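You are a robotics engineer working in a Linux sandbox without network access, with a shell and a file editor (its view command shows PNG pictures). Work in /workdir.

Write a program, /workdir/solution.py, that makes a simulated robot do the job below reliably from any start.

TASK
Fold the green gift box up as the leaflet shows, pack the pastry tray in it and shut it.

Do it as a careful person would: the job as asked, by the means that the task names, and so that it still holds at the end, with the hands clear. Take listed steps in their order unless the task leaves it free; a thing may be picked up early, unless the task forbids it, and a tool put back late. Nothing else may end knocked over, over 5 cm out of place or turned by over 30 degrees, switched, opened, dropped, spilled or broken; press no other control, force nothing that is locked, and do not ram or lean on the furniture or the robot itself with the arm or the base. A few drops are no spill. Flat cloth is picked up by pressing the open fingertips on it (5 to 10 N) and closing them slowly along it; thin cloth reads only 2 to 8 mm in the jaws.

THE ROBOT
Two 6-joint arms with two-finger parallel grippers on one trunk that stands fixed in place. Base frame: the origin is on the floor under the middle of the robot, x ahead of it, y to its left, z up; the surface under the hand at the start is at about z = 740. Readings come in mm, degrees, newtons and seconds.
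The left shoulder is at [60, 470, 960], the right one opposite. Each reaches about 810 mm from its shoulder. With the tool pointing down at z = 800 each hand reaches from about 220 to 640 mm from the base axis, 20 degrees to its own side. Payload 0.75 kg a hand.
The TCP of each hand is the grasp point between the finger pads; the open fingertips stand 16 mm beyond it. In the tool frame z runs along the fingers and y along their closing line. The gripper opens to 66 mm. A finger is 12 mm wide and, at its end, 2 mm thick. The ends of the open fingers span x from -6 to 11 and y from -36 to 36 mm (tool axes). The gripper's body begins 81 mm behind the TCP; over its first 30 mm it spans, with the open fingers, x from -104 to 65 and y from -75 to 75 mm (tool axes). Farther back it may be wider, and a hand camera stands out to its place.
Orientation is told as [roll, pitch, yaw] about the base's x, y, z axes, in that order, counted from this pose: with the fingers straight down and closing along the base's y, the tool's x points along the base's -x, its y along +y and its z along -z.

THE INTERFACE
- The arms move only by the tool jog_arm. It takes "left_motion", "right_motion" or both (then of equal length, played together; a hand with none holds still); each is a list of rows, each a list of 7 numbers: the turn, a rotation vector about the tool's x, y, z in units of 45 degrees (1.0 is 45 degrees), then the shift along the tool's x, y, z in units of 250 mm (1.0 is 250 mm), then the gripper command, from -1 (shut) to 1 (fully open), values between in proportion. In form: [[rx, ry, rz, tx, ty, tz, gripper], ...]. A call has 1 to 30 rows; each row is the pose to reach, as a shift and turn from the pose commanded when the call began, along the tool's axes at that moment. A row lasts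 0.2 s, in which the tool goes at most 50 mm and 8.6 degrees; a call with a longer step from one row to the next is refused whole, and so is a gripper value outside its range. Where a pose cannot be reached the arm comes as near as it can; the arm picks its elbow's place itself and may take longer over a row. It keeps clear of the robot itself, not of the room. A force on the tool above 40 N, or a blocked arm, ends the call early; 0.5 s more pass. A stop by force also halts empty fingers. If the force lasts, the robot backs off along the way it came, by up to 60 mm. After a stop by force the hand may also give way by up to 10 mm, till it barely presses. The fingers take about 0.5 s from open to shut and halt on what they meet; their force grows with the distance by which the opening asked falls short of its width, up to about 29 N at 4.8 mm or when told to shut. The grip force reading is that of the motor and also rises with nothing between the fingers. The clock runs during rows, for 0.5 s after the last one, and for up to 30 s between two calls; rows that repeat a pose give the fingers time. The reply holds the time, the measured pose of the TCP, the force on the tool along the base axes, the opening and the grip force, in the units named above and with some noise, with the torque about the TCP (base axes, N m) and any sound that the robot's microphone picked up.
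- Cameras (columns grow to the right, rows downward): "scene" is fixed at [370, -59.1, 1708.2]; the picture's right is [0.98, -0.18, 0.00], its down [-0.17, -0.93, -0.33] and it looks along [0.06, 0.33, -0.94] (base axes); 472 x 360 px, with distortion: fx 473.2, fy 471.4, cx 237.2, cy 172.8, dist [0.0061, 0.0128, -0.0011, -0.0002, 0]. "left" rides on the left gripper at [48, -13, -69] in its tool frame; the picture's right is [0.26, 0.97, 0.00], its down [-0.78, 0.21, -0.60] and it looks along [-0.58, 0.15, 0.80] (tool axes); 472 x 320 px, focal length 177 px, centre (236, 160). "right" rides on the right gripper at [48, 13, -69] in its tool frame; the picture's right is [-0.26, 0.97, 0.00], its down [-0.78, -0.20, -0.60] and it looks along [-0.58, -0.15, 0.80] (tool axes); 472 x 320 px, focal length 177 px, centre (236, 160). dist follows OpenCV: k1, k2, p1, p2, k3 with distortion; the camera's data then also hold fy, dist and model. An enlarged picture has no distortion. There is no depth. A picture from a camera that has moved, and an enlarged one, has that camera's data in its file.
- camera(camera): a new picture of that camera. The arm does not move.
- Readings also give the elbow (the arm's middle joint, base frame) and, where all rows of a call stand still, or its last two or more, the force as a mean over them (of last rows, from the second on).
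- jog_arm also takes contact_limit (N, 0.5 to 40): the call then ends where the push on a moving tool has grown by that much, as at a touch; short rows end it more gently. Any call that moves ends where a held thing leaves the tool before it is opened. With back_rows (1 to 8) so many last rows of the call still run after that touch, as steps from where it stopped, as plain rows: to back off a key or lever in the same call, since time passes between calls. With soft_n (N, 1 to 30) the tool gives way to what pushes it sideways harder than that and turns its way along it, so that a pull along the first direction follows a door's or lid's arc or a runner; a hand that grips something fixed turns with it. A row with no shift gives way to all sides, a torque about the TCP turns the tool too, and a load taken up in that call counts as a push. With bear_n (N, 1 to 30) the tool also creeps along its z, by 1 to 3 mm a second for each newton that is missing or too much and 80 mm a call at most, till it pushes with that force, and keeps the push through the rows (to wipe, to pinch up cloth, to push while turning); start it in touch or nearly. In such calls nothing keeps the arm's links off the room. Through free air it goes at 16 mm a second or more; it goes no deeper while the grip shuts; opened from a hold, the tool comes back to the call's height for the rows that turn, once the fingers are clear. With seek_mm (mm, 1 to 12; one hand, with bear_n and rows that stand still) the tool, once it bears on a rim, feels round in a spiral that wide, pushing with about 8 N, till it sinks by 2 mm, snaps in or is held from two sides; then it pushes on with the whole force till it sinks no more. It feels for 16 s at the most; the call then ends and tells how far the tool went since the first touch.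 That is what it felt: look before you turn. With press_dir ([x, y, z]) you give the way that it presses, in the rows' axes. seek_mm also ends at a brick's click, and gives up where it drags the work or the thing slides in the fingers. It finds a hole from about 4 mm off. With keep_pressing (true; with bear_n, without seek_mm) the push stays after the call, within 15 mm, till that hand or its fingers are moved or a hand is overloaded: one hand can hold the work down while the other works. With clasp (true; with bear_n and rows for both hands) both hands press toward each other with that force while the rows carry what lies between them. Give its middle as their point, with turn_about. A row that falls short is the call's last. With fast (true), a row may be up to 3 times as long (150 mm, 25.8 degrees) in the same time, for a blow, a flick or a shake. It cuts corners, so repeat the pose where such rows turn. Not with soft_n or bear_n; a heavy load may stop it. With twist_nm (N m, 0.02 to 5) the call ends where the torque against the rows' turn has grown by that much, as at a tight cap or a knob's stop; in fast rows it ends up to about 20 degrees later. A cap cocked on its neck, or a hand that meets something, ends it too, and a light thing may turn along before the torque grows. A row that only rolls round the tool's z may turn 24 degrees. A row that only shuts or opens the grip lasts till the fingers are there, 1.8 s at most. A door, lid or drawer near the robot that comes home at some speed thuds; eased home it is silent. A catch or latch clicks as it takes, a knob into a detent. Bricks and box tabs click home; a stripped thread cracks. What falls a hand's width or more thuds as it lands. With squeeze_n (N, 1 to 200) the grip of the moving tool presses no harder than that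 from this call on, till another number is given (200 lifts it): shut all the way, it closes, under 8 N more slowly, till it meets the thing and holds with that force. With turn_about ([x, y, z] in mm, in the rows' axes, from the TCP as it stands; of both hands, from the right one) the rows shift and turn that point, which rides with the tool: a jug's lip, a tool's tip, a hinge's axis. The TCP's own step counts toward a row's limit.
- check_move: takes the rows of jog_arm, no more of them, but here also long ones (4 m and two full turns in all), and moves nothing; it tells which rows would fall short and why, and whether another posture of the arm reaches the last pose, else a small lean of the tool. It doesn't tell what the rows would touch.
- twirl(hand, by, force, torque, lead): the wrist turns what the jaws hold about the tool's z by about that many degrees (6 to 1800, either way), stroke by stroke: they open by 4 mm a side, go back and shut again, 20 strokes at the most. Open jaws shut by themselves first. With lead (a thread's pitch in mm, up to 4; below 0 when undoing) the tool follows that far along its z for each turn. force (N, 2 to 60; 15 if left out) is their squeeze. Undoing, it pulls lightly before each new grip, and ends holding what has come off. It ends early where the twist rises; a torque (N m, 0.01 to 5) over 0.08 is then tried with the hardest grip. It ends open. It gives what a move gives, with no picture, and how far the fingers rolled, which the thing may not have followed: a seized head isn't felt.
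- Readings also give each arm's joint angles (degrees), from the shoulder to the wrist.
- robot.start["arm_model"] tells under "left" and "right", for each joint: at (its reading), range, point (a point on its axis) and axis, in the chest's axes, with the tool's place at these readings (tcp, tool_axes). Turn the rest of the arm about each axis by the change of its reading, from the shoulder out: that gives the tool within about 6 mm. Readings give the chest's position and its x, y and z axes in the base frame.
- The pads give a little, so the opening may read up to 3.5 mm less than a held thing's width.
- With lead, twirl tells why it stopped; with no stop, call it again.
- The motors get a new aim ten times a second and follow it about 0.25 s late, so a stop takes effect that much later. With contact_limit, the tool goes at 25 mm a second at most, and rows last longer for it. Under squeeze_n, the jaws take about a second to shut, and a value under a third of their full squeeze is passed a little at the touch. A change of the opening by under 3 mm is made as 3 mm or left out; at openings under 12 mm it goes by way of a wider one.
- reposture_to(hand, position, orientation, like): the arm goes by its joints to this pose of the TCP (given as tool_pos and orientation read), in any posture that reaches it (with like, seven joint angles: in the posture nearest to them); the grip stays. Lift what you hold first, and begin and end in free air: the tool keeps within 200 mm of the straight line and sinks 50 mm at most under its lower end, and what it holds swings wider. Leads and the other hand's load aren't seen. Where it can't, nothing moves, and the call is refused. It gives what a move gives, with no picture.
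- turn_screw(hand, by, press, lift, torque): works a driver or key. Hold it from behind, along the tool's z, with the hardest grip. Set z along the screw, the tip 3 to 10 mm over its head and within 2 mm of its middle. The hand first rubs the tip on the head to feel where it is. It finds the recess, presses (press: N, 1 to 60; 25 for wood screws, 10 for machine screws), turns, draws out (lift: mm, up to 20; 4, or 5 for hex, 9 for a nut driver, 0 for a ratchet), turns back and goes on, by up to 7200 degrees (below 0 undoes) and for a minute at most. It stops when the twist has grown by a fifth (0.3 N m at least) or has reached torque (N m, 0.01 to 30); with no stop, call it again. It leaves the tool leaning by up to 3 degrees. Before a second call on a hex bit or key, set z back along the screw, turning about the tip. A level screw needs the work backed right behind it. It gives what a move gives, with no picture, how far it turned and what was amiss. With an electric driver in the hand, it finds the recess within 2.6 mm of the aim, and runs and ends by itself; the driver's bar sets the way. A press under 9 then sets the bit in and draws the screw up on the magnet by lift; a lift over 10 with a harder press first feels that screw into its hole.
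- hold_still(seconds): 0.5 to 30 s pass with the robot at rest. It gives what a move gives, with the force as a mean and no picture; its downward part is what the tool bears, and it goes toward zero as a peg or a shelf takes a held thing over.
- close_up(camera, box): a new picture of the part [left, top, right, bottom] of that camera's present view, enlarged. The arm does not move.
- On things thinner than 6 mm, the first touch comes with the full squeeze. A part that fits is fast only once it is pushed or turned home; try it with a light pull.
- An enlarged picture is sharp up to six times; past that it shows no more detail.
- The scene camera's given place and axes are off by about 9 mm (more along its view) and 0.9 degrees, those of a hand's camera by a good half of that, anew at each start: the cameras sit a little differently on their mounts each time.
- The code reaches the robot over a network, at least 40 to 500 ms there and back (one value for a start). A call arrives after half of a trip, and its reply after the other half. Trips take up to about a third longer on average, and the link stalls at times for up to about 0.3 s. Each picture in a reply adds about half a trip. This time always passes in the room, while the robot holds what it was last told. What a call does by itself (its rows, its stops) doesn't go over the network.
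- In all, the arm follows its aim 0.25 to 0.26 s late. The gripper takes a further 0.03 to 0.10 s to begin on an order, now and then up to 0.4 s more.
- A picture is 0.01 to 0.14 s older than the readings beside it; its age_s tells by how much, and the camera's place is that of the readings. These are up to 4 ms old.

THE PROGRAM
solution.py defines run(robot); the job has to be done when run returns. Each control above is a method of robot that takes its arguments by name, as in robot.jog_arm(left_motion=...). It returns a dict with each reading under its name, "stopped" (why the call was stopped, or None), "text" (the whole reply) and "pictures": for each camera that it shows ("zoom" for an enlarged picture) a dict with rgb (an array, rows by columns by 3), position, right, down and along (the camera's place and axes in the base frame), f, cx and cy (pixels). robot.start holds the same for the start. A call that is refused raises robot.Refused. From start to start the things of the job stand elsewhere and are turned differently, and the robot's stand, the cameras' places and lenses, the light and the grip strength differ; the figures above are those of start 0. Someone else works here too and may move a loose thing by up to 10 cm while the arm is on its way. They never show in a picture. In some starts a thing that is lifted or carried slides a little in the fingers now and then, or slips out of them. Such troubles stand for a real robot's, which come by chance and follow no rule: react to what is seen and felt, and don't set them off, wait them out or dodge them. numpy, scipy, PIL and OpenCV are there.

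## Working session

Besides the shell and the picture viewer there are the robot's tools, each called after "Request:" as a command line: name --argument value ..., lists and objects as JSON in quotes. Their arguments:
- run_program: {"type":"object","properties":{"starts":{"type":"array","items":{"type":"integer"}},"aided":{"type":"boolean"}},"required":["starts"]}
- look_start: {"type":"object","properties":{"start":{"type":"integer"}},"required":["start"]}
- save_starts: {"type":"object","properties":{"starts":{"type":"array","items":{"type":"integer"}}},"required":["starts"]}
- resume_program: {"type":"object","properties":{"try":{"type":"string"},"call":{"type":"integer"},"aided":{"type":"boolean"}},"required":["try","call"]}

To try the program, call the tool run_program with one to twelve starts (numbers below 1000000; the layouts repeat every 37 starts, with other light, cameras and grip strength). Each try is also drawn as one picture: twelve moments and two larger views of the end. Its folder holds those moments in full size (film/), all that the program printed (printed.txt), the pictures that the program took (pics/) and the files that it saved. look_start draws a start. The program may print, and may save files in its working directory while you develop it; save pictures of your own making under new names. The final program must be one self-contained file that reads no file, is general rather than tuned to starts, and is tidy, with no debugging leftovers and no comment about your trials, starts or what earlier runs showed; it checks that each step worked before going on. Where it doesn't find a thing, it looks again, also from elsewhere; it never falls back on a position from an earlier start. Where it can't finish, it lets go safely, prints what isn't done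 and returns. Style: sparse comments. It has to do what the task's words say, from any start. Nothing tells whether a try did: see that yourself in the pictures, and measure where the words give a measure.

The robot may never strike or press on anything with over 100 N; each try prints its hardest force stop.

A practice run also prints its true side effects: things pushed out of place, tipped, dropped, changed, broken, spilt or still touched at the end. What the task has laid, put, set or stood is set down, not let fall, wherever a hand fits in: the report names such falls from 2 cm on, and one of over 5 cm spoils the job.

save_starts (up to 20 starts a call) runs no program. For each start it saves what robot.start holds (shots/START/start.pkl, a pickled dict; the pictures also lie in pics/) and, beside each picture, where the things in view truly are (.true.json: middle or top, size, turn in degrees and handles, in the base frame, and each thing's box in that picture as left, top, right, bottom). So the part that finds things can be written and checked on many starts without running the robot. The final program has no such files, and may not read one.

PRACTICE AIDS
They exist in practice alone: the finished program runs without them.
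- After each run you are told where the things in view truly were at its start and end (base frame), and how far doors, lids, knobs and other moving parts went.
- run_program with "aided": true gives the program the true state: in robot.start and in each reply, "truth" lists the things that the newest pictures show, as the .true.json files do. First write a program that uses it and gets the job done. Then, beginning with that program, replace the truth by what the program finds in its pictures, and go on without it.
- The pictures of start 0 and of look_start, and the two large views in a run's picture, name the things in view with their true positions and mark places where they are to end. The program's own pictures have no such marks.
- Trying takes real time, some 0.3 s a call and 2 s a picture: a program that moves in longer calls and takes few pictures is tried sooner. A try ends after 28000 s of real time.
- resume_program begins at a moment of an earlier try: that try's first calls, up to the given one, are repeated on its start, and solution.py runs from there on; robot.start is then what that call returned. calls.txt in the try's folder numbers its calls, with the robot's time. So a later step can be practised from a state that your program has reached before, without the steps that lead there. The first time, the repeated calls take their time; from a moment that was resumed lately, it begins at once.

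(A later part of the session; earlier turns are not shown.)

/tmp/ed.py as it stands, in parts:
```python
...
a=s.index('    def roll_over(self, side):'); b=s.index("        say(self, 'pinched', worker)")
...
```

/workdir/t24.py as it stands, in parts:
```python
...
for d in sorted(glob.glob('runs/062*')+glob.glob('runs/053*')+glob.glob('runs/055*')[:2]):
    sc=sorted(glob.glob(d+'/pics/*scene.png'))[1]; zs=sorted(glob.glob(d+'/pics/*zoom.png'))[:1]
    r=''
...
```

Request:
run_program --starts '[13011,13012,13013,13014,13015,13016,13017,13018,13019,13020,13021,13022]'

```text
start 13011: the program ran to its end; ended at 603 s after 364 calls; force stops 0; side effects: none; picture: runs/093_start13011/film.png
truly, at the start (base frame, mm): green gift box middle [292.0, 196.0, 741.0], turned -69.0 degrees; pastry tray middle [241.0, -246.0, 754.0], turned 7.0 degrees; green gift box inside top [296.0, 197.0, 743.0], turned -69.0 degrees; green gift box left lid wing middle [404.0, 342.0, 741.0], turned to 0.0 degrees (shut 90.0, open 0.0); green gift box left back ear middle [326.0, 324.0, 741.0], turned to 0.0 degrees (shut 90.0, open 0.0); green gift box lid middle [438.0, 252.0, 741.0], turned to -0.0 degrees (shut 90.0, open 0.0); green gift box back wall middle [366.0, 224.0, 741.0], turned to -0.0 degrees (shut 90.0, open 0.0); green gift box tuck flap middle [507.0, 278.0, 741.0], turned to -0.0 degrees (shut 90.0, open 0.0); green gift box left outer wall middle [251.0, 304.0, 741.0], turned to -0.0 degrees (shut 90.0, open 0.0); green gift box left wall top middle [240.0, 333.0, 741.0], turned to -0.0 degrees (shut 90.0, open 0.0); green gift box left inner wall middle [229.0, 361.0, 741.0], turned to -0.0 degrees (shut 90.0, open 0.0); green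 gift box right lid wing middle [474.0, 161.0, 741.0], turned to 0.0 degrees (shut 90.0, open 0.0); green gift box left front ear middle [181.0, 268.0, 741.0], turned to -0.0 degrees (shut 90.0, open 0.0); green gift box right back ear middle [403.0, 123.0, 741.0], turned to 0.0 degrees (shut 90.0, open 0.0); nougat tin middle [730.0, -350.0, 770.0], turned -115.0 degrees; green gift box front wall middle [219.0, 167.0, 741.0], turned to 0.0 degrees (shut 90.0, open 0.0)
truly, at the end (base frame, mm): green gift box middle [388.0, 1.0, 741.0], turned 91.0 degrees; green gift box right wall top middle [387.0, 86.0, 796.0], turned to 94.0 degrees (shut 90.0, open 0.0); green gift box left wall top middle [389.0, -84.0, 796.0], turned to 94.2 degrees (shut 90.0, open 0.0); green gift box right outer wall middle [387.0, 90.0, 769.0], turned to 89.5 degrees (shut 90.0, open 0.0); green gift box left outer wall middle [389.0, -87.0, 769.0], turned to 89.5 degrees (shut 90.0, open 0.0); green gift box left back ear middle [360.0, -84.0, 767.0], turned to 89.4 degrees (shut 90.0, open 0.0); green gift box right inner wall middle [387.0, 83.0, 769.0], turned to 85.2 degrees (shut 90.0, open 0.0); green gift box left inner wall middle [389.0, -80.0, 769.0], turned to 85.0 degrees (shut 90.0, open 0.0); green gift box right lid wing middle [386.0, 77.0, 774.0], turned to 93.3 degrees (shut 90.0, open 0.0); green gift box left lid wing middle [388.0, -75.0, 774.0], turned to 93.5 degrees (shut 90.0, open 0.0); leaflet middle [682.0, 206.0, 873.0], turned -85.0 degrees
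truly, parts that move: green gift box left lid wing turns from 90 (shut) to 0 (open) degrees: 0 at the start, 0 to 159.4 on the way, 93.5 at the end; green gift box left back ear turns from 90 (shut) to 0 (open) degrees: 0 at the start, -69.1 to 153.4 on the way, 89.4 at the end; green gift box lid turns from 90 (shut) to 0 (open) degrees: -0 at the start, -92.6 to 91.4 on the way, 91.4 at the end; green gift box back wall turns from 90 (shut) to 0 (open) degrees: -0 at the start, -0 to 159.7 on the way, 91.2 at the end; green gift box tuck flap turns from 90 (shut) to 0 (open) degrees: -0 at the start, -6.4 to 114.3 on the way, 88.1 at the end; green gift box left outer wall turns from 90 (shut) to 0 (open) degrees: -0 at the start, -0.1 to 90.4 on the way, 89.5 at the end; green gift box left wall top turns from 90 (shut) to 0 (open) degrees: -0 at the start, -0 to 97.5 on the way, 94.2 at the end; green gift box left inner wall turns from 90 (shut) to 0 (open) degrees: -0 at the start, -0 to 108 on the way, 85 at the end
The box is folded, packed and shut.

start 13012: the program ran to its end; ended at 644 s after 353 calls; force stops 0; side effects: none; picture: runs/093_start13012/film.png
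truly, at the start (base frame, mm): green gift box middle [338.0, 94.0, 741.0], turned -77.0 degrees; pastry tray middle [386.0, -208.0, 754.0], turned 76.0 degrees; green gift box inside top [342.0, 95.0, 743.0], turned -77.0 degrees; green gift box right front ear middle [286.0, -28.0, 741.0], turned to -0.0 degrees (shut 90.0, open 0.0); green gift box left outer wall middle [312.0, 207.0, 741.0], turned to -0.0 degrees (shut 90.0, open 0.0); green gift box left wall top middle [306.0, 237.0, 741.0], turned to -0.0 degrees (shut 90.0, open 0.0); green gift box right wall top middle [370.0, -49.0, 741.0], turned to -0.0 degrees (shut 90.0, open 0.0); green gift box right inner wall middle [376.0, -79.0, 741.0], turned to -0.0 degrees (shut 90.0, open 0.0); green gift box left front ear middle [239.0, 182.0, 741.0], turned to -0.0 degrees (shut 90.0, open 0.0); green gift box right outer wall middle [363.0, -19.0, 741.0], turned to -0.0 degrees (shut 90.0, open 0.0); green gift box left inner wall middle [299.0, 266.0, 741.0], turned to -0.0 degrees (shut 90.0, open 0.0); green gift box left back ear middle [390.0, 216.0, 741.0], turned to 0.0 degrees (shut 90.0, open 0.0); green gift box front wall middle [261.0, 77.0, 741.0], turned to 0.0 degrees (shut 90.0, open 0.0); green gift box back wall middle [415.0, 111.0, 741.0], turned to -0.0 degrees (shut 90.0, open 0.0); green gift box right back ear middle [437.0, 6.0, 741.0], turned to 0.0 degrees (shut 90.0, open 0.0); green gift box left lid wing middle [470.0, 223.0, 741.0], turned to 0.0 degrees (shut 90.0, open 0.0)
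truly, at the end (base frame, mm): green gift box middle [398.0, 2.0, 741.0], turned 88.0 degrees; green gift box right wall top middle [400.0, 87.0, 796.0], turned to 94.7 degrees (shut 90.0, open 0.0); green gift box left wall top middle [395.0, -84.0, 796.0], turned to 94.1 degrees (shut 90.0, open 0.0); green gift box right outer wall middle [400.0, 90.0, 769.0], turned to 89.5 degrees (shut 90.0, open 0.0); green gift box right inner wall middle [400.0, 83.0, 769.0], turned to 84.6 degrees (shut 90.0, open 0.0); green gift box left outer wall middle [395.0, -87.0, 769.0], turned to 89.5 degrees (shut 90.0, open 0.0); green gift box left back ear middle [367.0, -83.0, 767.0], turned to 89.4 degrees (shut 90.0, open 0.0); green gift box right lid wing middle [399.0, 76.0, 774.0], turned to 96.3 degrees (shut 90.0, open 0.0); green gift box left inner wall middle [395.0, -80.0, 769.0], turned to 85.2 degrees (shut 90.0, open 0.0); green gift box left lid wing middle [395.0, -74.0, 774.0], turned to 93.6 degrees (shut 90.0, open 0.0); leaflet middle [697.0, 207.0, 873.0], turned -77.0 degrees
truly, parts that move: green gift box right front ear turns from 90 (shut) to 0 (open) degrees: -0 at the start, -58.6 to 154 on the way, 89.4 at the end; green gift box left outer wall turns from 90 (shut) to 0 (open) degrees: -0 at the start, -0.1 to 90.4 on the way, 89.5 at the end; green gift box left wall top turns from 90 (shut) to 0 (open) degrees: -0 at the start, -0.1 to 98.2 on the way, 94.1 at the end; green gift box right wall top turns from 90 (shut) to 0 (open) degrees: -0 at the start, -0.2 to 98.8 on the way, 94.7 at the end; green gift box right inner wall turns from 90 (shut) to 0 (open) degrees: -0 at the start, -0.4 to 104.7 on the way, 84.6 at the end; green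 gift box left front ear turns from 90 (shut) to 0 (open) degrees: -0 at the start, -58.6 to 156.7 on the way, 89.4 at the end; green gift box right outer wall turns from 90 (shut) to 0 (open) degrees: -0 at the start, -0.1 to 90.4 on the way, 89.5 at the end; green gift box left inner wall turns from 90 (shut) to 0 (open) degrees: -0 at the start, -0.2 to 108.3 on the way, 85.2 at the end
The box is folded, packed and shut.

start 13013: the program ran to its end; ended at 581 s after 353 calls; force stops 0; side effects: none; picture: runs/093_start13013/film.png
truly, at the start (base frame, mm): green gift box middle [340.0, 36.0, 741.0], turned -63.0 degrees; pastry tray middle [312.0, -214.0, 754.0], turned -165.0 degrees; green gift box inside top [343.0, 38.0, 743.0], turned -63.0 degrees; green gift box left back ear middle [361.0, 167.0, 741.0], turned to 0.0 degrees (shut 90.0, open 0.0); green gift box back wall middle [410.0, 72.0, 741.0], turned to -0.0 degrees (shut 90.0, open 0.0); green gift box left lid wing middle [437.0, 193.0, 741.0], turned to 0.0 degrees (shut 90.0, open 0.0); green gift box lid middle [480.0, 106.0, 741.0], turned to -0.0 degrees (shut 90.0, open 0.0); green gift box left outer wall middle [288.0, 140.0, 741.0], turned to -0.0 degrees (shut 90.0, open 0.0); green gift box left wall top middle [274.0, 168.0, 741.0], turned to -0.0 degrees (shut 90.0, open 0.0); green gift box left inner wall middle [261.0, 194.0, 741.0], turned to -0.0 degrees (shut 90.0, open 0.0); green gift box tuck flap middle [545.0, 139.0, 741.0], turned to -0.0 degrees (shut 90.0, open 0.0); green gift box right inner wall middle [419.0, -122.0, 741.0], turned to -0.0 degrees (shut 90.0, open 0.0); green gift box right wall top middle [405.0, -95.0, 741.0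], turned to -0.0 degrees (shut 90.0, open 0.0); green gift box right back ear middle [457.0, -25.0, 741.0], turned to 0.0 degrees (shut 90.0, open 0.0); green gift box right lid wing middle [523.0, 20.0, 741.0], turned to 0.0 degrees (shut 90.0, open 0.0); green gift box left front ear middle [222.0, 97.0, 741.0], turned to -0.0 degrees (shut 90.0, open 0.0)
truly, at the end (base frame, mm): green gift box middle [385.0, -3.0, 741.0], turned 90.0 degrees; green gift box left wall top middle [384.0, -88.0, 796.0], turned to 93.6 degrees (shut 90.0, open 0.0); green gift box right wall top middle [385.0, 82.0, 796.0], turned to 94.3 degrees (shut 90.0, open 0.0); green gift box left outer wall middle [384.0, -92.0, 769.0], turned to 89.5 degrees (shut 90.0, open 0.0); green gift box right outer wall middle [385.0, 85.0, 769.0], turned to 89.5 degrees (shut 90.0, open 0.0); green gift box left inner wall middle [384.0, -84.0, 769.0], turned to 85.6 degrees (shut 90.0, open 0.0); green gift box left lid wing middle [383.0, -79.0, 774.0], turned to 93.2 degrees (shut 90.0, open 0.0); green gift box right inner wall middle [385.0, 78.0, 769.0], turned to 85.0 degrees (shut 90.0, open 0.0); green gift box right lid wing middle [384.0, 74.0, 774.0], turned to 91.2 degrees (shut 90.0, open 0.0)
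truly, parts that move: green gift box left back ear turns from 90 (shut) to 0 (open) degrees: 0 at the start, -71.9 to 153.3 on the way, 89.4 at the end; green gift box back wall turns from 90 (shut) to 0 (open) degrees: -0 at the start, -0 to 160.6 on the way, 91.1 at the end; green gift box left lid wing turns from 90 (shut) to 0 (open) degrees: 0 at the start, 0 to 159.5 on the way, 93.2 at the end; green gift box lid turns from 90 (shut) to 0 (open) degrees: -0 at the start, -91.9 to 91.5 on the way, 91.5 at the end; green gift box left outer wall turns from 90 (shut) to 0 (open) degrees: -0 at the start, -0 to 90.4 on the way, 89.5 at the end; green gift box left wall top turns from 90 (shut) to 0 (open) degrees: -0 at the start, -0.1 to 94.8 on the way, 93.6 at the end; green gift box left inner wall turns from 90 (shut) to 0 (open) degrees: -0 at the start, -0.2 to 108.5 on the way, 85.6 at the end; green gift box tuck flap turns from 90 (shut) to 0 (open) degrees: -0 at the start, -5.2 to 113.5 on the way, 88 at the end
The box is folded, packed and shut.

start 13014: the program ran to its end; ended at 603 s after 353 calls; force stops 0; side effects: none; picture: runs/093_start13014/film.png
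truly, at the start (base frame, mm): green gift box middle [401.0, 152.0, 741.0], turned -85.0 degrees; pastry tray middle [465.0, -148.0, 754.0], turned -170.0 degrees; green gift box inside top [405.0, 152.0, 743.0], turned -85.0 degrees; green gift box left outer wall middle [392.0, 267.0, 741.0], turned to -0.0 degrees (shut 90.0, open 0.0); green gift box left wall top middle [389.0, 298.0, 741.0], turned to -0.0 degrees (shut 90.0, open 0.0); green gift box left front ear middle [315.0, 252.0, 741.0], turned to -0.0 degrees (shut 90.0, open 0.0); green gift box left inner wall middle [387.0, 328.0, 741.0], turned to -0.0 degrees (shut 90.0, open 0.0); green gift box left back ear middle [470.0, 265.0, 741.0], turned to 0.0 degrees (shut 90.0, open 0.0); green gift box front wall middle [323.0, 145.0, 741.0], turned to 0.0 degrees (shut 90.0, open 0.0); green gift box back wall middle [480.0, 158.0, 741.0], turned to -0.0 degrees (shut 90.0, open 0.0); green gift box left lid wing middle [550.0, 261.0, 741.0], turned to 0.0 degrees (shut 90.0, open 0.0); green gift box right front ear middle [333.0, 38.0, 741.0], turned to -0.0 degrees (shut 90.0, open 0.0); green gift box lid middle [557.0, 165.0, 741.0], turned to -0.0 degrees (shut 90.0, open 0.0); green gift box right inner wall middle [416.0, -24.0, 741.0], turned to -0.0 degrees (shut 90.0, open 0.0); green gift box right outer wall middle [411.0, 36.0, 741.0], turned to -0.0 degrees (shut 90.0, open 0.0); green gift box right wall top middle [414.0, 5.0, 741.0], turned to -0.0 degrees (shut 90.0, open 0.0)
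truly, at the end (base frame, mm): green gift box middle [392.0, 4.0, 741.0], turned 90.0 degrees; green gift box right wall top middle [393.0, 89.0, 796.0], turned to 94.1 degrees (shut 90.0, open 0.0); green gift box left wall top middle [392.0, -81.0, 796.0], turned to 93.9 degrees (shut 90.0, open 0.0); green gift box right outer wall middle [393.0, 93.0, 769.0], turned to 89.5 degrees (shut 90.0, open 0.0); green gift box left outer wall middle [391.0, -84.0, 769.0], turned to 89.5 degrees (shut 90.0, open 0.0); green gift box left back ear middle [363.0, -81.0, 767.0], turned to 89.4 degrees (shut 90.0, open 0.0); green gift box right inner wall middle [393.0, 85.0, 769.0], turned to 85.1 degrees (shut 90.0, open 0.0); green gift box right lid wing middle [392.0, 81.0, 774.0], turned to 91.1 degrees (shut 90.0, open 0.0); green gift box left inner wall middle [392.0, -77.0, 769.0], turned to 85.3 degrees (shut 90.0, open 0.0); green gift box left lid wing middle [391.0, -72.0, 774.0], turned to 93.3 degrees (shut 90.0, open 0.0)
truly, parts that move: green gift box left outer wall turns from 90 (shut) to 0 (open) degrees: -0 at the start, -0 to 90.4 on the way, 89.5 at the end; green gift box left wall top turns from 90 (shut) to 0 (open) degrees: -0 at the start, -0 to 96.5 on the way, 93.9 at the end; green gift box left front ear turns from 90 (shut) to 0 (open) degrees: -0 at the start, -66 to 157.9 on the way, 89.4 at the end; green gift box left inner wall turns from 90 (shut) to 0 (open) degrees: -0 at the start, -0 to 110.3 on the way, 85.3 at the end; green gift box left back ear turns from 90 (shut) to 0 (open) degrees: 0 at the start, -70.8 to 153.6 on the way, 89.4 at the end; green gift box front wall turns from 90 (shut) to 0 (open) degrees: 0 at the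 start, 0 to 157.2 on the way, 89.3 at the end; green gift box back wall turns from 90 (shut) to 0 (open) degrees: -0 at the start, -0 to 160.3 on the way, 91.1 at the end; green gift box left lid wing turns from 90 (shut) to 0 (open) degrees: 0 at the start, 0 to 158.9 on the way, 93.3 at the end
The box is folded, packed and shut.

start 13015: the program ran to its end; ended at 668 s after 380 calls; force stops 0; side effects: none; picture: runs/093_start13015/film.png
truly, at the start (base frame, mm): green gift box middle [439.0, 219.0, 741.0], turned -59.0 degrees; pastry tray middle [509.0, -134.0, 754.0], turned -32.0 degrees; green gift box inside top [443.0, 221.0, 743.0], turned -59.0 degrees; green gift box left outer wall middle [379.0, 318.0, 741.0], turned to -0.0 degrees (shut 90.0, open 0.0); green gift box left wall top middle [362.0, 344.0, 741.0], turned to -0.0 degrees (shut 90.0, open 0.0); green gift box left inner wall middle [347.0, 370.0, 741.0], turned to -0.0 degrees (shut 90.0, open 0.0); green gift box left back ear middle [449.0, 351.0, 741.0], turned to 0.0 degrees (shut 90.0, open 0.0); green gift box left front ear middle [317.0, 270.0, 741.0], turned to -0.0 degrees (shut 90.0, open 0.0); green gift box back wall middle [507.0, 260.0, 741.0], turned to -0.0 degrees (shut 90.0, open 0.0); green gift box left lid wing middle [522.0, 383.0, 741.0], turned to 0.0 degrees (shut 90.0, open 0.0); green gift box front wall middle [372.0, 178.0, 741.0], turned to 0.0 degrees (shut 90.0, open 0.0); green gift box lid middle [573.0, 300.0, 741.0], turned to -0.0 degrees (shut 90.0, open 0.0); green gift box right back ear middle [561.0, 168.0, 741.0], turned to 0.0 degrees (shut 90.0, open 0.0); green gift box right outer wall middle [500.0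, 120.0, 741.0], turned to -0.0 degrees (shut 90.0, open 0.0); green gift box tuck flap middle [635.0, 339.0, 741.0], turned to -0.0 degrees (shut 90.0, open 0.0); green gift box right front ear middle [429.0, 87.0, 741.0], turned to -0.0 degrees (shut 90.0, open 0.0)
truly, at the end (base frame, mm): green gift box middle [395.0, 3.0, 741.0], turned 87.0 degrees; green gift box right wall top middle [399.0, 88.0, 796.0], turned to 94.4 degrees (shut 90.0, open 0.0); green gift box right outer wall middle [399.0, 92.0, 769.0], turned to 89.5 degrees (shut 90.0, open 0.0); green gift box right inner wall middle [399.0, 85.0, 769.0], turned to 84.9 degrees (shut 90.0, open 0.0); green gift box right lid wing middle [398.0, 79.0, 774.0], turned to 93.3 degrees (shut 90.0, open 0.0)
truly, parts that move: green gift box left outer wall turns from 90 (shut) to 0 (open) degrees: -0 at the start, -0 to 90.4 on the way, 89.5 at the end; green gift box left wall top turns from 90 (shut) to 0 (open) degrees: -0 at the start, -0 to 98.2 on the way, 94.3 at the end; green gift box left inner wall turns from 90 (shut) to 0 (open) degrees: -0 at the start, -0 to 109 on the way, 85 at the end; green gift box left back ear turns from 90 (shut) to 0 (open) degrees: 0 at the start, -74.5 to 154.3 on the way, 89.4 at the end; green gift box left front ear turns from 90 (shut) to 0 (open) degrees: -0 at the start, -62.1 to 158.3 on the way, 89.4 at the end; green gift box back wall turns from 90 (shut) to 0 (open) degrees: -0 at the start, -0 to 161.4 on the way, 91.1 at the end; green gift box left lid wing turns from 90 (shut) to 0 (open) degrees: 0 at the start, 0 to 156.2 on the way, 91.6 at the end; green gift box front wall turns from 90 (shut) to 0 (open) degrees: 0 at the start,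 0 to 156 on the way, 89.3 at the end
Could not raise the front wall yet: the front panel stands at only 5 degrees
The box is folded, packed and shut.

start 13016: the program ran to its end; ended at 712 s after 382 calls; force stops 0; side effects: none; picture: runs/093_start13016/film.png
truly, at the start (base frame, mm): green gift box middle [393.0, 230.0, 741.0], turned -90.0 degrees; pastry tray middle [456.0, -162.0, 754.0], turned -38.0 degrees; green gift box inside top [397.0, 230.0, 743.0], turned -90.0 degrees; green gift box left wall top middle [393.0, 377.0, 741.0], turned to -0.0 degrees (shut 90.0, open 0.0); green gift box left outer wall middle [393.0, 346.0, 741.0], turned to -0.0 degrees (shut 90.0, open 0.0); green gift box left inner wall middle [393.0, 407.0, 741.0], turned to -0.0 degrees (shut 90.0, open 0.0); green gift box left back ear middle [471.0, 337.0, 741.0], turned to 0.0 degrees (shut 90.0, open 0.0); green gift box left front ear middle [315.0, 337.0, 741.0], turned to -0.0 degrees (shut 90.0, open 0.0); green gift box right inner wall middle [392.0, 53.0, 741.0], turned to -0.0 degrees (shut 90.0, open 0.0); green gift box right front ear middle [315.0, 123.0, 741.0], turned to -0.0 degrees (shut 90.0, open 0.0); green gift box left lid wing middle [550.0, 327.0, 741.0], turned to 0.0 degrees (shut 90.0, open 0.0); green gift box right wall top middle [393.0, 83.0, 741.0], turned to -0.0 degrees (shut 90.0, open 0.0); green gift box back wall middle [472.0, 230.0, 741.0], turned to -0.0 degrees (shut 90.0, open 0.0); green gift box front wall middle [314.0, 230.0, 741.0], turned to 0.0 degrees (shut 90.0, open 0.0); green gift box right outer wall middle [393.0, 114.0, 741.0], turned to -0.0 degrees (shut 90.0, open 0.0);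 green gift box lid middle [549.0, 230.0, 741.0], turned to -0.0 degrees (shut 90.0, open 0.0)
truly, at the end (base frame, mm): green gift box middle [387.0, -8.0, 741.0], turned 89.0 degrees; green gift box left wall top middle [385.0, -93.0, 796.0], turned to 93.8 degrees (shut 90.0, open 0.0); green gift box right wall top middle [389.0, 77.0, 796.0], turned to 94.8 degrees (shut 90.0, open 0.0); green gift box left outer wall middle [385.0, -97.0, 769.0], turned to 89.5 degrees (shut 90.0, open 0.0); green gift box left inner wall middle [385.0, -90.0, 769.0], turned to 85.4 degrees (shut 90.0, open 0.0); green gift box right outer wall middle [389.0, 80.0, 769.0], turned to 89.5 degrees (shut 90.0, open 0.0); green gift box left front ear middle [415.0, -94.0, 768.0], turned to 89.4 degrees (shut 90.0, open 0.0); green gift box left lid wing middle [385.0, -83.0, 774.0], turned to 96.1 degrees (shut 90.0, open 0.0); green gift box right inner wall middle [389.0, 73.0, 769.0], turned to 84.4 degrees (shut 90.0, open 0.0); green gift box right lid wing middle [388.0, 67.0, 774.0], turned to 94.2 degrees (shut 90.0, open 0.0); green gift box right front ear middle [418.0, 76.0, 768.0], turned to 89.4 degrees (shut 90.0, open 0.0)
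truly, parts that move: green gift box left wall top turns from 90 (shut) to 0 (open) degrees: -0 at the start, -0 to 95.2 on the way, 93.8 at the end; green gift box left outer wall turns from 90 (shut) to 0 (open) degrees: -0 at the start, -0 to 90.4 on the way, 89.5 at the end; green gift box left inner wall turns from 90 (shut) to 0 (open) degrees: -0 at the start, -0 to 110.7 on the way, 85.4 at the end; green gift box left back ear turns from 90 (shut) to 0 (open) degrees: 0 at the start, -74.1 to 90 on the way, 89.4 at the end; green gift box left front ear turns from 90 (shut) to 0 (open) degrees: -0 at the start, -56.1 to 156.9 on the way, 89.4 at the end; green gift box right inner wall turns from 90 (shut) to 0 (open) degrees: -0 at the start, -0.1 to 110.1 on the way, 84.4 at the end; green gift box right front ear turns from 90 (shut) to 0 (open) degrees: -0 at the start, -56.1 to 152.6 on the way, 89.4 at the end; green gift box left lid wing turns from 90 (shut) to 0 (open) degrees: 0 at the start, 0 to 163.8 on the way, 96.1 at the end
Could not fold the tuck yet: the holding hand is not on the box
The box is folded, packed and shut.

start 13017: the program ran to its end; ended at 690 s after 353 calls; force stops 0; side effects: none; picture: runs/093_start13017/film.png
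truly, at the start (base frame, mm): green gift box middle [324.0, 154.0, 741.0], turned -95.0 degrees; pastry tray middle [306.0, -162.0, 754.0], turned -125.0 degrees; green gift box inside top [328.0, 154.0, 743.0], turned -95.0 degrees; green gift box right inner wall middle [308.0, -22.0, 741.0], turned to -0.0 degrees (shut 90.0, open 0.0); green gift box right wall top middle [311.0, 8.0, 741.0], turned to -0.0 degrees (shut 90.0, open 0.0); green gift box right outer wall middle [314.0, 39.0, 741.0], turned to -0.0 degrees (shut 90.0, open 0.0); green gift box right back ear middle [392.0, 40.0, 741.0], turned to 0.0 degrees (shut 90.0, open 0.0); green gift box left back ear middle [411.0, 254.0, 741.0], turned to 0.0 degrees (shut 90.0, open 0.0); green gift box right front ear middle [237.0, 54.0, 741.0], turned to -0.0 degrees (shut 90.0, open 0.0); green gift box right lid wing middle [472.0, 43.0, 741.0], turned to 0.0 degrees (shut 90.0, open 0.0); green gift box left lid wing middle [489.0, 236.0, 741.0], turned to 0.0 degrees (shut 90.0, open 0.0); green gift box left wall top middle [337.0, 300.0, 741.0], turned to -0.0 degrees (shut 90.0, open 0.0); green gift box left outer wall middle [335.0, 270.0, 741.0], turned to -0.0 degrees (shut 90.0, open 0.0); green gift box left inner wall middle [340.0, 330.0, 741.0], turned to -0.0 degrees (shut 90.0, open 0.0); green gift box back wall middle [403.0, 147.0, 741.0], turned to -0.0 degrees (shut 90.0, open 0.0); green gift box lid middle [480.0, 140.0, 741.0], turned to -0.0 degrees (shut 90.0, open 0.0)
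truly, at the end (base frame, mm): green gift box middle [390.0, -2.0, 741.0], turned 90.0 degrees; green gift box left wall top middle [389.0, -87.0, 796.0], turned to 92.3 degrees (shut 90.0, open 0.0); green gift box right wall top middle [390.0, 84.0, 796.0], turned to 94.1 degrees (shut 90.0, open 0.0); green gift box left outer wall middle [389.0, -90.0, 769.0], turned to 89.5 degrees (shut 90.0, open 0.0); green gift box right outer wall middle [390.0, 87.0, 769.0], turned to 89.5 degrees (shut 90.0, open 0.0); green gift box left inner wall middle [389.0, -83.0, 770.0], turned to 87.0 degrees (shut 90.0, open 0.0); green gift box left lid wing middle [388.0, -78.0, 774.0], turned to 92.6 degrees (shut 90.0, open 0.0); green gift box right inner wall middle [390.0, 80.0, 769.0], turned to 85.1 degrees (shut 90.0, open 0.0); green gift box right lid wing middle [389.0, 73.0, 774.0], turned to 95.6 degrees (shut 90.0, open 0.0)
truly, parts that move: green gift box right inner wall turns from 90 (shut) to 0 (open) degrees: -0 at the start, -0 to 108.5 on the way, 85.1 at the end; green gift box right wall top turns from 90 (shut) to 0 (open) degrees: -0 at the start, -0.3 to 98.2 on the way, 94.1 at the end; green gift box right outer wall turns from 90 (shut) to 0 (open) degrees: -0 at the start, -0.1 to 90.4 on the way, 89.5 at the end; green gift box right back ear turns from 90 (shut) to 0 (open) degrees: 0 at the start, -70.7 to 90 on the way, 89.4 at the end; green gift box left back ear turns from 90 (shut) to 0 (open) degrees: 0 at the start, -70.7 to 89.9 on the way, 89.4 at the end; green gift box right front ear turns from 90 (shut) to 0 (open) degrees: -0 at the start, -59.6 to 151.8 on the way, 89.4 at the end; green gift box right lid wing turns from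 90 (shut) to 0 (open) degrees: 0 at the start, 0 to 162.7 on the way, 95.6 at the end; green gift box left lid wing turns from 90 (shut) to 0 (open) degrees: 0 at the start, 0 to 157.3 on the way, 92.6 at the end
The box is folded, packed and shut.

start 13018: the program ran to its end; ended at 680 s after 353 calls; force stops 0; side effects: none; picture: runs/093_start13018/film.png
truly, at the start (base frame, mm): green gift box middle [282.0, 145.0, 741.0], turned -107.0 degrees; pastry tray middle [340.0, -120.0, 754.0], turned -104.0 degrees; green gift box inside top [286.0, 144.0, 743.0], turned -107.0 degrees; green gift box right back ear middle [326.0, 20.0, 741.0], turned to 0.0 degrees (shut 90.0, open 0.0); green gift box right lid wing middle [405.0, 7.0, 741.0], turned to 0.0 degrees (shut 90.0, open 0.0); green gift box right inner wall middle [231.0, -25.0, 741.0], turned to -0.0 degrees (shut 90.0, open 0.0); green gift box right wall top middle [240.0, 4.0, 741.0], turned to -0.0 degrees (shut 90.0, open 0.0); green gift box right outer wall middle [249.0, 34.0, 741.0], turned to -0.0 degrees (shut 90.0, open 0.0); green gift box left inner wall middle [332.0, 314.0, 741.0], turned to -0.0 degrees (shut 90.0, open 0.0); green gift box left wall top middle [323.0, 286.0, 741.0], turned to -0.0 degrees (shut 90.0, open 0.0); green gift box back wall middle [358.0, 122.0, 741.0], turned to -0.0 degrees (shut 90.0, open 0.0); green gift box lid middle [432.0, 100.0, 741.0], turned to -0.0 degrees (shut 90.0, open 0.0); green gift box left back ear middle [387.0, 226.0, 741.0], turned to 0.0 degrees (shut 90.0, open 0.0); green gift box left outer wall middle [315.0, 256.0, 741.0], turned to -0.0 degrees (shut 90.0, open 0.0); green gift box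 tuck flap middle [502.0, 79.0, 741.0], turned to -0.0 degrees (shut 90.0, open 0.0); green gift box right front ear middle [177.0, 64.0, 741.0], turned to -0.0 degrees (shut 90.0, open 0.0)
truly, at the end (base frame, mm): green gift box middle [395.0, -3.0, 741.0], turned 91.0 degrees; green gift box right wall top middle [393.0, 82.0, 796.0], turned to 94.1 degrees (shut 90.0, open 0.0); green gift box left wall top middle [396.0, -88.0, 796.0], turned to 93.6 degrees (shut 90.0, open 0.0); green gift box right outer wall middle [393.0, 86.0, 769.0], turned to 89.5 degrees (shut 90.0, open 0.0); green gift box left outer wall middle [396.0, -92.0, 769.0], turned to 89.5 degrees (shut 90.0, open 0.0); green gift box right back ear middle [364.0, 82.0, 767.0], turned to 89.4 degrees (shut 90.0, open 0.0); green gift box right inner wall middle [393.0, 78.0, 769.0], turned to 85.1 degrees (shut 90.0, open 0.0); green gift box left inner wall middle [396.0, -84.0, 769.0], turned to 85.6 degrees (shut 90.0, open 0.0); green gift box right lid wing middle [392.0, 73.0, 774.0], turned to 93.4 degrees (shut 90.0, open 0.0); green gift box left lid wing middle [395.0, -78.0, 774.0], turned to 95.1 degrees (shut 90.0, open 0.0)
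truly, parts that move: green gift box right back ear turns from 90 (shut) to 0 (open) degrees: 0 at the start, -74.2 to 90 on the way, 89.4 at the end; green gift box right lid wing turns from 90 (shut) to 0 (open) degrees: 0 at the start, 0 to 158.9 on the way, 93.4 at the end; green gift box right inner wall turns from 90 (shut) to 0 (open) degrees: -0 at the start, -0.1 to 110.7 on the way, 85.1 at the end; green gift box right wall top turns from 90 (shut) to 0 (open) degrees: -0 at the start, -0.2 to 99.2 on the way, 94.1 at the end; green gift box right outer wall turns from 90 (shut) to 0 (open) degrees: -0 at the start, -0.1 to 90.4 on the way, 89.5 at the end; green gift box left inner wall turns from 90 (shut) to 0 (open) degrees: -0 at the start, -0 to 110.2 on the way, 85.6 at the end; green gift box left wall top turns from 90 (shut) to 0 (open) degrees: -0 at the start, -0.1 to 98.3 on the way, 93.6 at the end; green gift box back wall turns from 90 (shut) to 0 (open) degrees: -0 at the start, -0.1 to 161.3 on the way, 91.1 at the end
The box is folded, packed and shut.

start 13019: the program ran to its end; ended at 744 s after 408 calls; force stops 0; side effects: none; picture: runs/093_start13019/film.png
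truly, at the start (base frame, mm): green gift box middle [279.0, 143.0, 741.0], turned -112.0 degrees; pastry tray middle [355.0, -94.0, 754.0], turned -111.0 degrees; green gift box inside top [283.0, 141.0, 743.0], turned -112.0 degrees; green gift box right lid wing middle [389.0, -6.0, 741.0], turned to 0.0 degrees (shut 90.0, open 0.0); green gift box right back ear middle [311.0, 14.0, 741.0], turned to 0.0 degrees (shut 90.0, open 0.0); green gift box right inner wall middle [213.0, -21.0, 741.0], turned to -0.0 degrees (shut 90.0, open 0.0); green gift box right wall top middle [224.0, 6.0, 741.0], turned to -0.0 degrees (shut 90.0, open 0.0); green gift box left inner wall middle [345.0, 307.0, 741.0], turned to -0.0 degrees (shut 90.0, open 0.0); green gift box right outer wall middle [236.0, 35.0, 741.0], turned to -0.0 degrees (shut 90.0, open 0.0); green gift box left wall top middle [334.0, 279.0, 741.0], turned to -0.0 degrees (shut 90.0, open 0.0); green gift box lid middle [424.0, 84.0, 741.0], turned to -0.0 degrees (shut 90.0, open 0.0); green gift box left outer wall middle [322.0, 250.0, 741.0], turned to -0.0 degrees (shut 90.0, open 0.0); green gift box left back ear middle [391.0, 213.0, 741.0], turned to 0.0 degrees (shut 90.0, open 0.0); green gift box back wall middle [352.0, 113.0, 741.0], turned to -0.0 degrees (shut 90.0, open 0.0); green gift box tuck flap middle [493.0, 57.0, 741.0], turned to -0.0 degrees (shut 90.0, open 0.0); leaflet middle [657.0, 366.0, 873.0], turned -76.0 degrees
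truly, at the end (base frame, mm): green gift box middle [375.0, 0.0, 741.0], turned 90.0 degrees; leaflet middle [657.0, 366.0, 873.0], turned -76.0 degrees; green gift box left wall top middle [375.0, -86.0, 796.0], turned to 94.1 degrees (shut 90.0, open 0.0); green gift box right wall top middle [375.0, 85.0, 796.0], turned to 94.1 degrees (shut 90.0, open 0.0); green gift box left outer wall middle [375.0, -89.0, 769.0], turned to 89.5 degrees (shut 90.0, open 0.0); green gift box right outer wall middle [375.0, 88.0, 769.0], turned to 89.5 degrees (shut 90.0, open 0.0); green gift box right back ear middle [347.0, 85.0, 767.0], turned to 89.4 degrees (shut 90.0, open 0.0); green gift box left inner wall middle [375.0, -82.0, 769.0], turned to 85.1 degrees (shut 90.0, open 0.0); green gift box left lid wing middle [374.0, -77.0, 774.0], turned to 92.2 degrees (shut 90.0, open 0.0); green gift box right inner wall middle [375.0, 81.0, 769.0], turned to 85.2 degrees (shut 90.0, open 0.0); green gift box right lid wing middle [374.0, 76.0, 774.0], turned to 92.8 degrees (shut 90.0, open 0.0)
truly, parts that move: green gift box right lid wing turns from 90 (shut) to 0 (open) degrees: 0 at the start, 0 to 157.8 on the way, 92.8 at the end; green gift box right back ear turns from 90 (shut) to 0 (open) degrees: 0 at the start, -72.4 to 148.1 on the way, 89.4 at the end; green gift box right inner wall turns from 90 (shut) to 0 (open) degrees: -0 at the start, -0.2 to 108 on the way, 85.2 at the end; green gift box right wall top turns from 90 (shut) to 0 (open) degrees: -0 at the start, -0.3 to 98.8 on the way, 94.1 at the end; green gift box left inner wall turns from 90 (shut) to 0 (open) degrees: -0 at the start, -0.1 to 110.8 on the way, 85.1 at the end; green gift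 box right outer wall turns from 90 (shut) to 0 (open) degrees: -0 at the start, -0.1 to 90.4 on the way, 89.5 at the end; green gift box left wall top turns from 90 (shut) to 0 (open) degrees: -0 at the start, -0.1 to 95.1 on the way, 94.1 at the end; green gift box lid turns from 90 (shut) to 0 (open) degrees: -0 at the start, -92.2 to 91.4 on the way, 91.4 at the end
Could not raise the back wall yet: the tuck panel stands at only 2 degrees
The box is folded, packed and shut.

start 13020: the program ran to its end; ended at 655 s after 363 calls; force stops 0; side effects: none; picture: runs/093_start13020/film.png
truly, at the start (base frame, mm): green gift box middle [326.0, 189.0, 741.0], turned -84.0 degrees; pastry tray middle [393.0, -46.0, 754.0], turned -175.0 degrees; green gift box inside top [330.0, 190.0, 743.0], turned -84.0 degrees; green gift box left back ear middle [391.0, 305.0, 741.0], turned to 0.0 degrees (shut 90.0, open 0.0); green gift box left lid wing middle [471.0, 303.0, 741.0], turned to 0.0 degrees (shut 90.0, open 0.0); green gift box left wall top middle [310.0, 335.0, 741.0], turned to -0.0 degrees (shut 90.0, open 0.0); green gift box left outer wall middle [313.0, 304.0, 741.0], turned to -0.0 degrees (shut 90.0, open 0.0); green gift box left inner wall middle [306.0, 365.0, 741.0], turned to -0.0 degrees (shut 90.0, open 0.0); green gift box back wall middle [405.0, 198.0, 741.0], turned to -0.0 degrees (shut 90.0, open 0.0); green gift box lid middle [482.0, 207.0, 741.0], turned to -0.0 degrees (shut 90.0, open 0.0); green gift box left front ear middle [237.0, 287.0, 741.0], turned to -0.0 degrees (shut 90.0, open 0.0); green gift box tuck flap middle [555.0, 215.0, 741.0], turned to -0.0 degrees (shut 90.0, open 0.0);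 green gift box right inner wall middle [346.0, 13.0, 741.0], turned to -0.0 degrees (shut 90.0, open 0.0); green gift box right wall top middle [343.0, 43.0, 741.0], turned to -0.0 degrees (shut 90.0, open 0.0); green gift box right front ear middle [261.0, 74.0, 741.0], turned to -0.0 degrees (shut 90.0, open 0.0); green gift box front wall middle [248.0, 180.0, 741.0], turned to 0.0 degrees (shut 90.0, open 0.0)
truly, at the end (base frame, mm): green gift box middle [387.0, -6.0, 741.0], turned 90.0 degrees; green gift box left wall top middle [388.0, -91.0, 796.0], turned to 93.9 degrees (shut 90.0, open 0.0); green gift box right wall top middle [387.0, 79.0, 796.0], turned to 94.5 degrees (shut 90.0, open 0.0); green gift box left outer wall middle [388.0, -95.0, 769.0], turned to 89.5 degrees (shut 90.0, open 0.0); green gift box right outer wall middle [387.0, 82.0, 769.0], turned to 89.5 degrees (shut 90.0, open 0.0); green gift box left inner wall middle [388.0, -88.0, 769.0], turned to 85.3 degrees (shut 90.0, open 0.0); green gift box left lid wing middle [387.0, -84.0, 774.0], turned to 89.0 degrees (shut 90.0, open 0.0); green gift box right back ear middle [358.0, 79.0, 767.0], turned to 89.4 degrees (shut 90.0, open 0.0); green gift box right inner wall middle [387.0, 75.0, 769.0], turned to 84.8 degrees (shut 90.0, open 0.0); green gift box right lid wing middle [386.0, 70.0, 774.0], turned to 93.3 degrees (shut 90.0, open 0.0)
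truly, parts that move: green gift box left back ear turns from 90 (shut) to 0 (open) degrees: 0 at the start, -68.9 to 90 on the way, 89.4 at the end; green gift box left lid wing turns from 90 (shut) to 0 (open) degrees: 0 at the start, 0 to 153.1 on the way, 89 at the end; green gift box left wall top turns from 90 (shut) to 0 (open) degrees: -0 at the start, -0.1 to 98.6 on the way, 93.9 at the end; green gift box left outer wall turns from 90 (shut) to 0 (open) degrees: -0 at the start, -0 to 90.4 on the way, 89.5 at the end; green gift box left inner wall turns from 90 (shut) to 0 (open) degrees: -0 at the start, -0.2 to 108.9 on the way, 85.3 at the end; green gift box back wall turns from 90 (shut) to 0 (open) degrees: -0 at the start, -0 to 159.6 on the way, 91.1 at the end; green gift box lid turns from 90 (shut) to 0 (open) degrees: -0 at the start, -91.7 to 91.5 on the way, 91.5 at the end; green gift box left front ear turns from 90 (shut) to 0 (open) degrees: -0 at the start, -57.5 to 157.3 on the way, 89.4 at the end
The box is folded, packed and shut.

start 13021: the program ran to its end; ended at 585 s after 352 calls; force stops 0; side effects: none; picture: runs/093_start13021/film.png
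truly, at the start (base frame, mm): green gift box middle [396.0, 278.0, 741.0], turned -109.0 degrees; pastry tray middle [426.0, -73.0, 754.0], turned -142.0 degrees; green gift box inside top [400.0, 276.0, 743.0], turned -109.0 degrees; green gift box right inner wall middle [338.0, 110.0, 741.0], turned to -0.0 degrees (shut 90.0, open 0.0); green gift box right wall top middle [348.0, 139.0, 741.0], turned to -0.0 degrees (shut 90.0, open 0.0); green gift box right outer wall middle [358.0, 168.0, 741.0], turned to -0.0 degrees (shut 90.0, open 0.0); green gift box right front ear middle [288.0, 201.0, 741.0], turned to -0.0 degrees (shut 90.0, open 0.0); green gift box left front ear middle [357.0, 404.0, 741.0], turned to -0.0 degrees (shut 90.0, open 0.0); green gift box front wall middle [321.0, 303.0, 741.0], turned to 0.0 degrees (shut 90.0, open 0.0); green gift box left outer wall middle [434.0, 387.0, 741.0], turned to -0.0 degrees (shut 90.0, open 0.0); green gift box right back ear middle [434.0, 151.0, 741.0], turned to 0.0 degrees (shut 90.0, open 0.0); green gift box left wall top middle [444.0, 417.0, 741.0], turned to -0.0 degrees (shut 90.0, open 0.0); green gift box left inner wall middle [453.0, 445.0, 741.0], turned to -0.0 degrees (shut 90.0, open 0.0); green gift box left back ear middle [504.0, 354.0, 741.0], turned to 0.0 degrees (shut 90.0, open 0.0); green gift box back wall middle [471.0, 252.0, 741.0], turned to -0.0 degrees (shut 90.0, open 0.0); green gift box right lid wing middle [513.0, 135.0, 741.0], turned to 0.0 degrees (shut 90.0, open 0.0)
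truly, at the end (base frame, mm): green gift box middle [397.0, -5.0, 741.0], turned 90.0 degrees; green gift box left wall top middle [397.0, -91.0, 796.0], turned to 94.4 degrees (shut 90.0, open 0.0); green gift box right wall top middle [397.0, 80.0, 796.0], turned to 94.7 degrees (shut 90.0, open 0.0); green gift box left outer wall middle [397.0, -94.0, 769.0], turned to 89.5 degrees (shut 90.0, open 0.0); green gift box right outer wall middle [397.0, 83.0, 769.0], turned to 89.5 degrees (shut 90.0, open 0.0); green gift box right back ear middle [368.0, 80.0, 767.0], turned to 89.4 degrees (shut 90.0, open 0.0); green gift box left inner wall middle [397.0, -87.0, 769.0], turned to 84.9 degrees (shut 90.0, open 0.0); green gift box left lid wing middle [396.0, -83.0, 774.0], turned to 89.1 degrees (shut 90.0, open 0.0); green gift box right inner wall middle [397.0, 76.0, 769.0], turned to 84.5 degrees (shut 90.0, open 0.0); green gift box right lid wing middle [396.0, 70.0, 774.0], turned to 95.2 degrees (shut 90.0, open 0.0)
truly, parts that move: green gift box right inner wall turns from 90 (shut) to 0 (open) degrees: -0 at the start, -0.2 to 110.1 on the way, 84.5 at the end; green gift box right wall top turns from 90 (shut) to 0 (open) degrees: -0 at the start, -0.2 to 98.6 on the way, 94.7 at the end; green gift box right outer wall turns from 90 (shut) to 0 (open) degrees: -0 at the start, -0.1 to 90.4 on the way, 89.5 at the end; green gift box right front ear turns from 90 (shut) to 0 (open) degrees: -0 at the start, -54.5 to 150.6 on the way, 89.4 at the end; green gift box left front ear turns from 90 (shut) to 0 (open) degrees: -0 at the start, -54.5 to 157.7 on the way, 89.4 at the end; green gift box front wall turns from 90 (shut) to 0 (open)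 degrees: 0 at the start, 0 to 153.7 on the way, 89.2 at the end; green gift box left outer wall turns from 90 (shut) to 0 (open) degrees: -0 at the start, -0 to 90.4 on the way, 89.5 at the end; green gift box right back ear turns from 90 (shut) to 0 (open) degrees: 0 at the start, -75.7 to 90 on the way, 89.4 at the end
The box is folded, packed and shut.

start 13022: the program ran to its end; ended at 626 s after 354 calls; force stops 0; side effects: none; picture: runs/093_start13022/film.png
truly, at the start (base frame, mm): green gift box middle [334.0, 82.0, 741.0], turned -73.0 degrees; pastry tray middle [467.0, -248.0, 754.0], turned 74.0 degrees; green gift box inside top [338.0, 83.0, 743.0], turned -73.0 degrees; green gift box back wall middle [410.0, 105.0, 741.0], turned to -0.0 degrees (shut 90.0, open 0.0); green gift box left outer wall middle [301.0, 193.0, 741.0], turned to -0.0 degrees (shut 90.0, open 0.0); green gift box front wall middle [259.0, 60.0, 741.0], turned to 0.0 degrees (shut 90.0, open 0.0); green gift box left back ear middle [377.0, 207.0, 741.0], turned to 0.0 degrees (shut 90.0, open 0.0); green gift box left front ear middle [229.0, 163.0, 741.0], turned to -0.0 degrees (shut 90.0, open 0.0); green gift box left wall top middle [292.0, 223.0, 741.0], turned to -0.0 degrees (shut 90.0, open 0.0); green gift box left inner wall middle [283.0, 252.0, 741.0], turned to -0.0 degrees (shut 90.0, open 0.0); green gift box right inner wall middle [385.0, -87.0, 741.0], turned to -0.0 degrees (shut 90.0, open 0.0); green gift box right outer wall middle [368.0, -29.0, 741.0], turned to -0.0 degrees (shut 90.0, open 0.0); green gift box lid middle [484.0, 127.0, 741.0], turned to -0.0 degrees (shut 90.0, open 0.0); green gift box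 right back ear middle [439.0, 2.0, 741.0], turned to 0.0 degrees (shut 90.0, open 0.0); green gift box right wall top middle [377.0, -58.0, 741.0], turned to -0.0 degrees (shut 90.0, open 0.0); green gift box right front ear middle [291.0, -43.0, 741.0], turned to -0.0 degrees (shut 90.0, open 0.0)
truly, at the end (base frame, mm): green gift box middle [394.0, 6.0, 741.0], turned 90.0 degrees; green gift box right wall top middle [395.0, 92.0, 796.0], turned to 94.4 degrees (shut 90.0, open 0.0); green gift box left wall top middle [393.0, -79.0, 796.0], turned to 94.0 degrees (shut 90.0, open 0.0); green gift box right outer wall middle [395.0, 95.0, 769.0], turned to 89.5 degrees (shut 90.0, open 0.0); green gift box left outer wall middle [393.0, -82.0, 769.0], turned to 89.5 degrees (shut 90.0, open 0.0); green gift box left back ear middle [365.0, -78.0, 767.0], turned to 89.4 degrees (shut 90.0, open 0.0); green gift box right inner wall middle [395.0, 88.0, 769.0], turned to 84.9 degrees (shut 90.0, open 0.0); green gift box right lid wing middle [394.0, 82.0, 774.0], turned to 93.6 degrees (shut 90.0, open 0.0); green gift box left inner wall middle [393.0, -75.0, 769.0], turned to 85.3 degrees (shut 90.0, open 0.0); green gift box left lid wing middle [393.0, -69.0, 774.0], turned to 93.4 degrees (shut 90.0, open 0.0)
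truly, parts that move: green gift box back wall turns from 90 (shut) to 0 (open) degrees: -0 at the start, -0 to 160.6 on the way, 91.2 at the end; green gift box left outer wall turns from 90 (shut) to 0 (open) degrees: -0 at the start, -0 to 90.4 on the way, 89.5 at the end; green gift box front wall turns from 90 (shut) to 0 (open) degrees: 0 at the start, 0 to 154.3 on the way, 89.3 at the end; green gift box left back ear turns from 90 (shut) to 0 (open) degrees: 0 at the start, -71.9 to 154.7 on the way, 89.4 at the end; green gift box left front ear turns from 90 (shut) to 0 (open) degrees: -0 at the start, -56.6 to 153.4 on the way, 89.4 at the end; green gift box left wall top turns from 90 (shut) to 0 (open) degrees: -0 at the start, -0.1 to 98.5 on the way, 94 at the end; green gift box left inner wall turns from 90 (shut) to 0 (open) degrees: -0 at the start, -0.1 to 107 on the way, 85.3 at the end; green gift box right inner wall turns from 90 (shut) to 0 (open) degrees: -0 at the start, -0.1 to 108.3 on the way, 84.9 at the end
Could not clear the tray away yet: the tray is no longer under the hand
The box is folded, packed and shut.
```

```bash
cd /workdir; python3 - <<'E'
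import glob,cv2,numpy as np
ims=[]
for r in sorted(glob.glob('runs/093_*')):
    f=sorted(glob.glob(r+'/pics/*zoom.png'))[-1]
    im=cv2.imread(f); im=(255*(im/255.)**0.7).astype(np.uint8)
    k=min(318/im.shape[1],260/im.shape[0]); im=cv2.resize(im,None,fx=k,fy=k,interpolation=cv2.INTER_AREA)
    t=np.zeros((262,320,3),np.uint8); t[:im.shape[0],:im.shape[1]]=im
    cv2.putText(t,r[-5:],(3,14),0,0.5,(0,255,255),1); ims.append(t)
cv2.imwrite('v/a.png',np.vstack([np.hstack(ims[i:i+4]) for i in range(0,12,4)]))
E
for r in runs/084*; do echo -n "$r: "; grep swept $r/log.txt | grep -o -E "(LFe|LBe|RFe|RBe)=-?[0-9]+" | awk -F= '$2>100{printf "%s ", $0}'; echo; done
```

```text
runs/084_start10008: RFe=156 LFe=161 LBe=155 
runs/084_start10011: RFe=152 LFe=156 LBe=154 
runs/084_start11000: RFe=154 RFe=103 RBe=150 LFe=156 
runs/084_start11001: RFe=153 LFe=156 LBe=153 
runs/084_start11002: RFe=152 RFe=102 LFe=155 
runs/084_start11003: RFe=154 RFe=102 LFe=158 LBe=152 
runs/084_start11004: RFe=154 RFe=102 RBe=150 LFe=159 
runs/084_start11005: RFe=154 RFe=102 RBe=151 LFe=157 LBe=157 
runs/084_start11006: RFe=157 RFe=104 LFe=159 LFe=102 LBe=150 
runs/084_start11007: RFe=154 RFe=101 RBe=152 LFe=158 LFe=101 
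runs/084_start11008: RFe=156 RFe=104 RBe=149 LFe=154 
runs/084_start11009: RFe=153 RFe=102 LFe=158 
```

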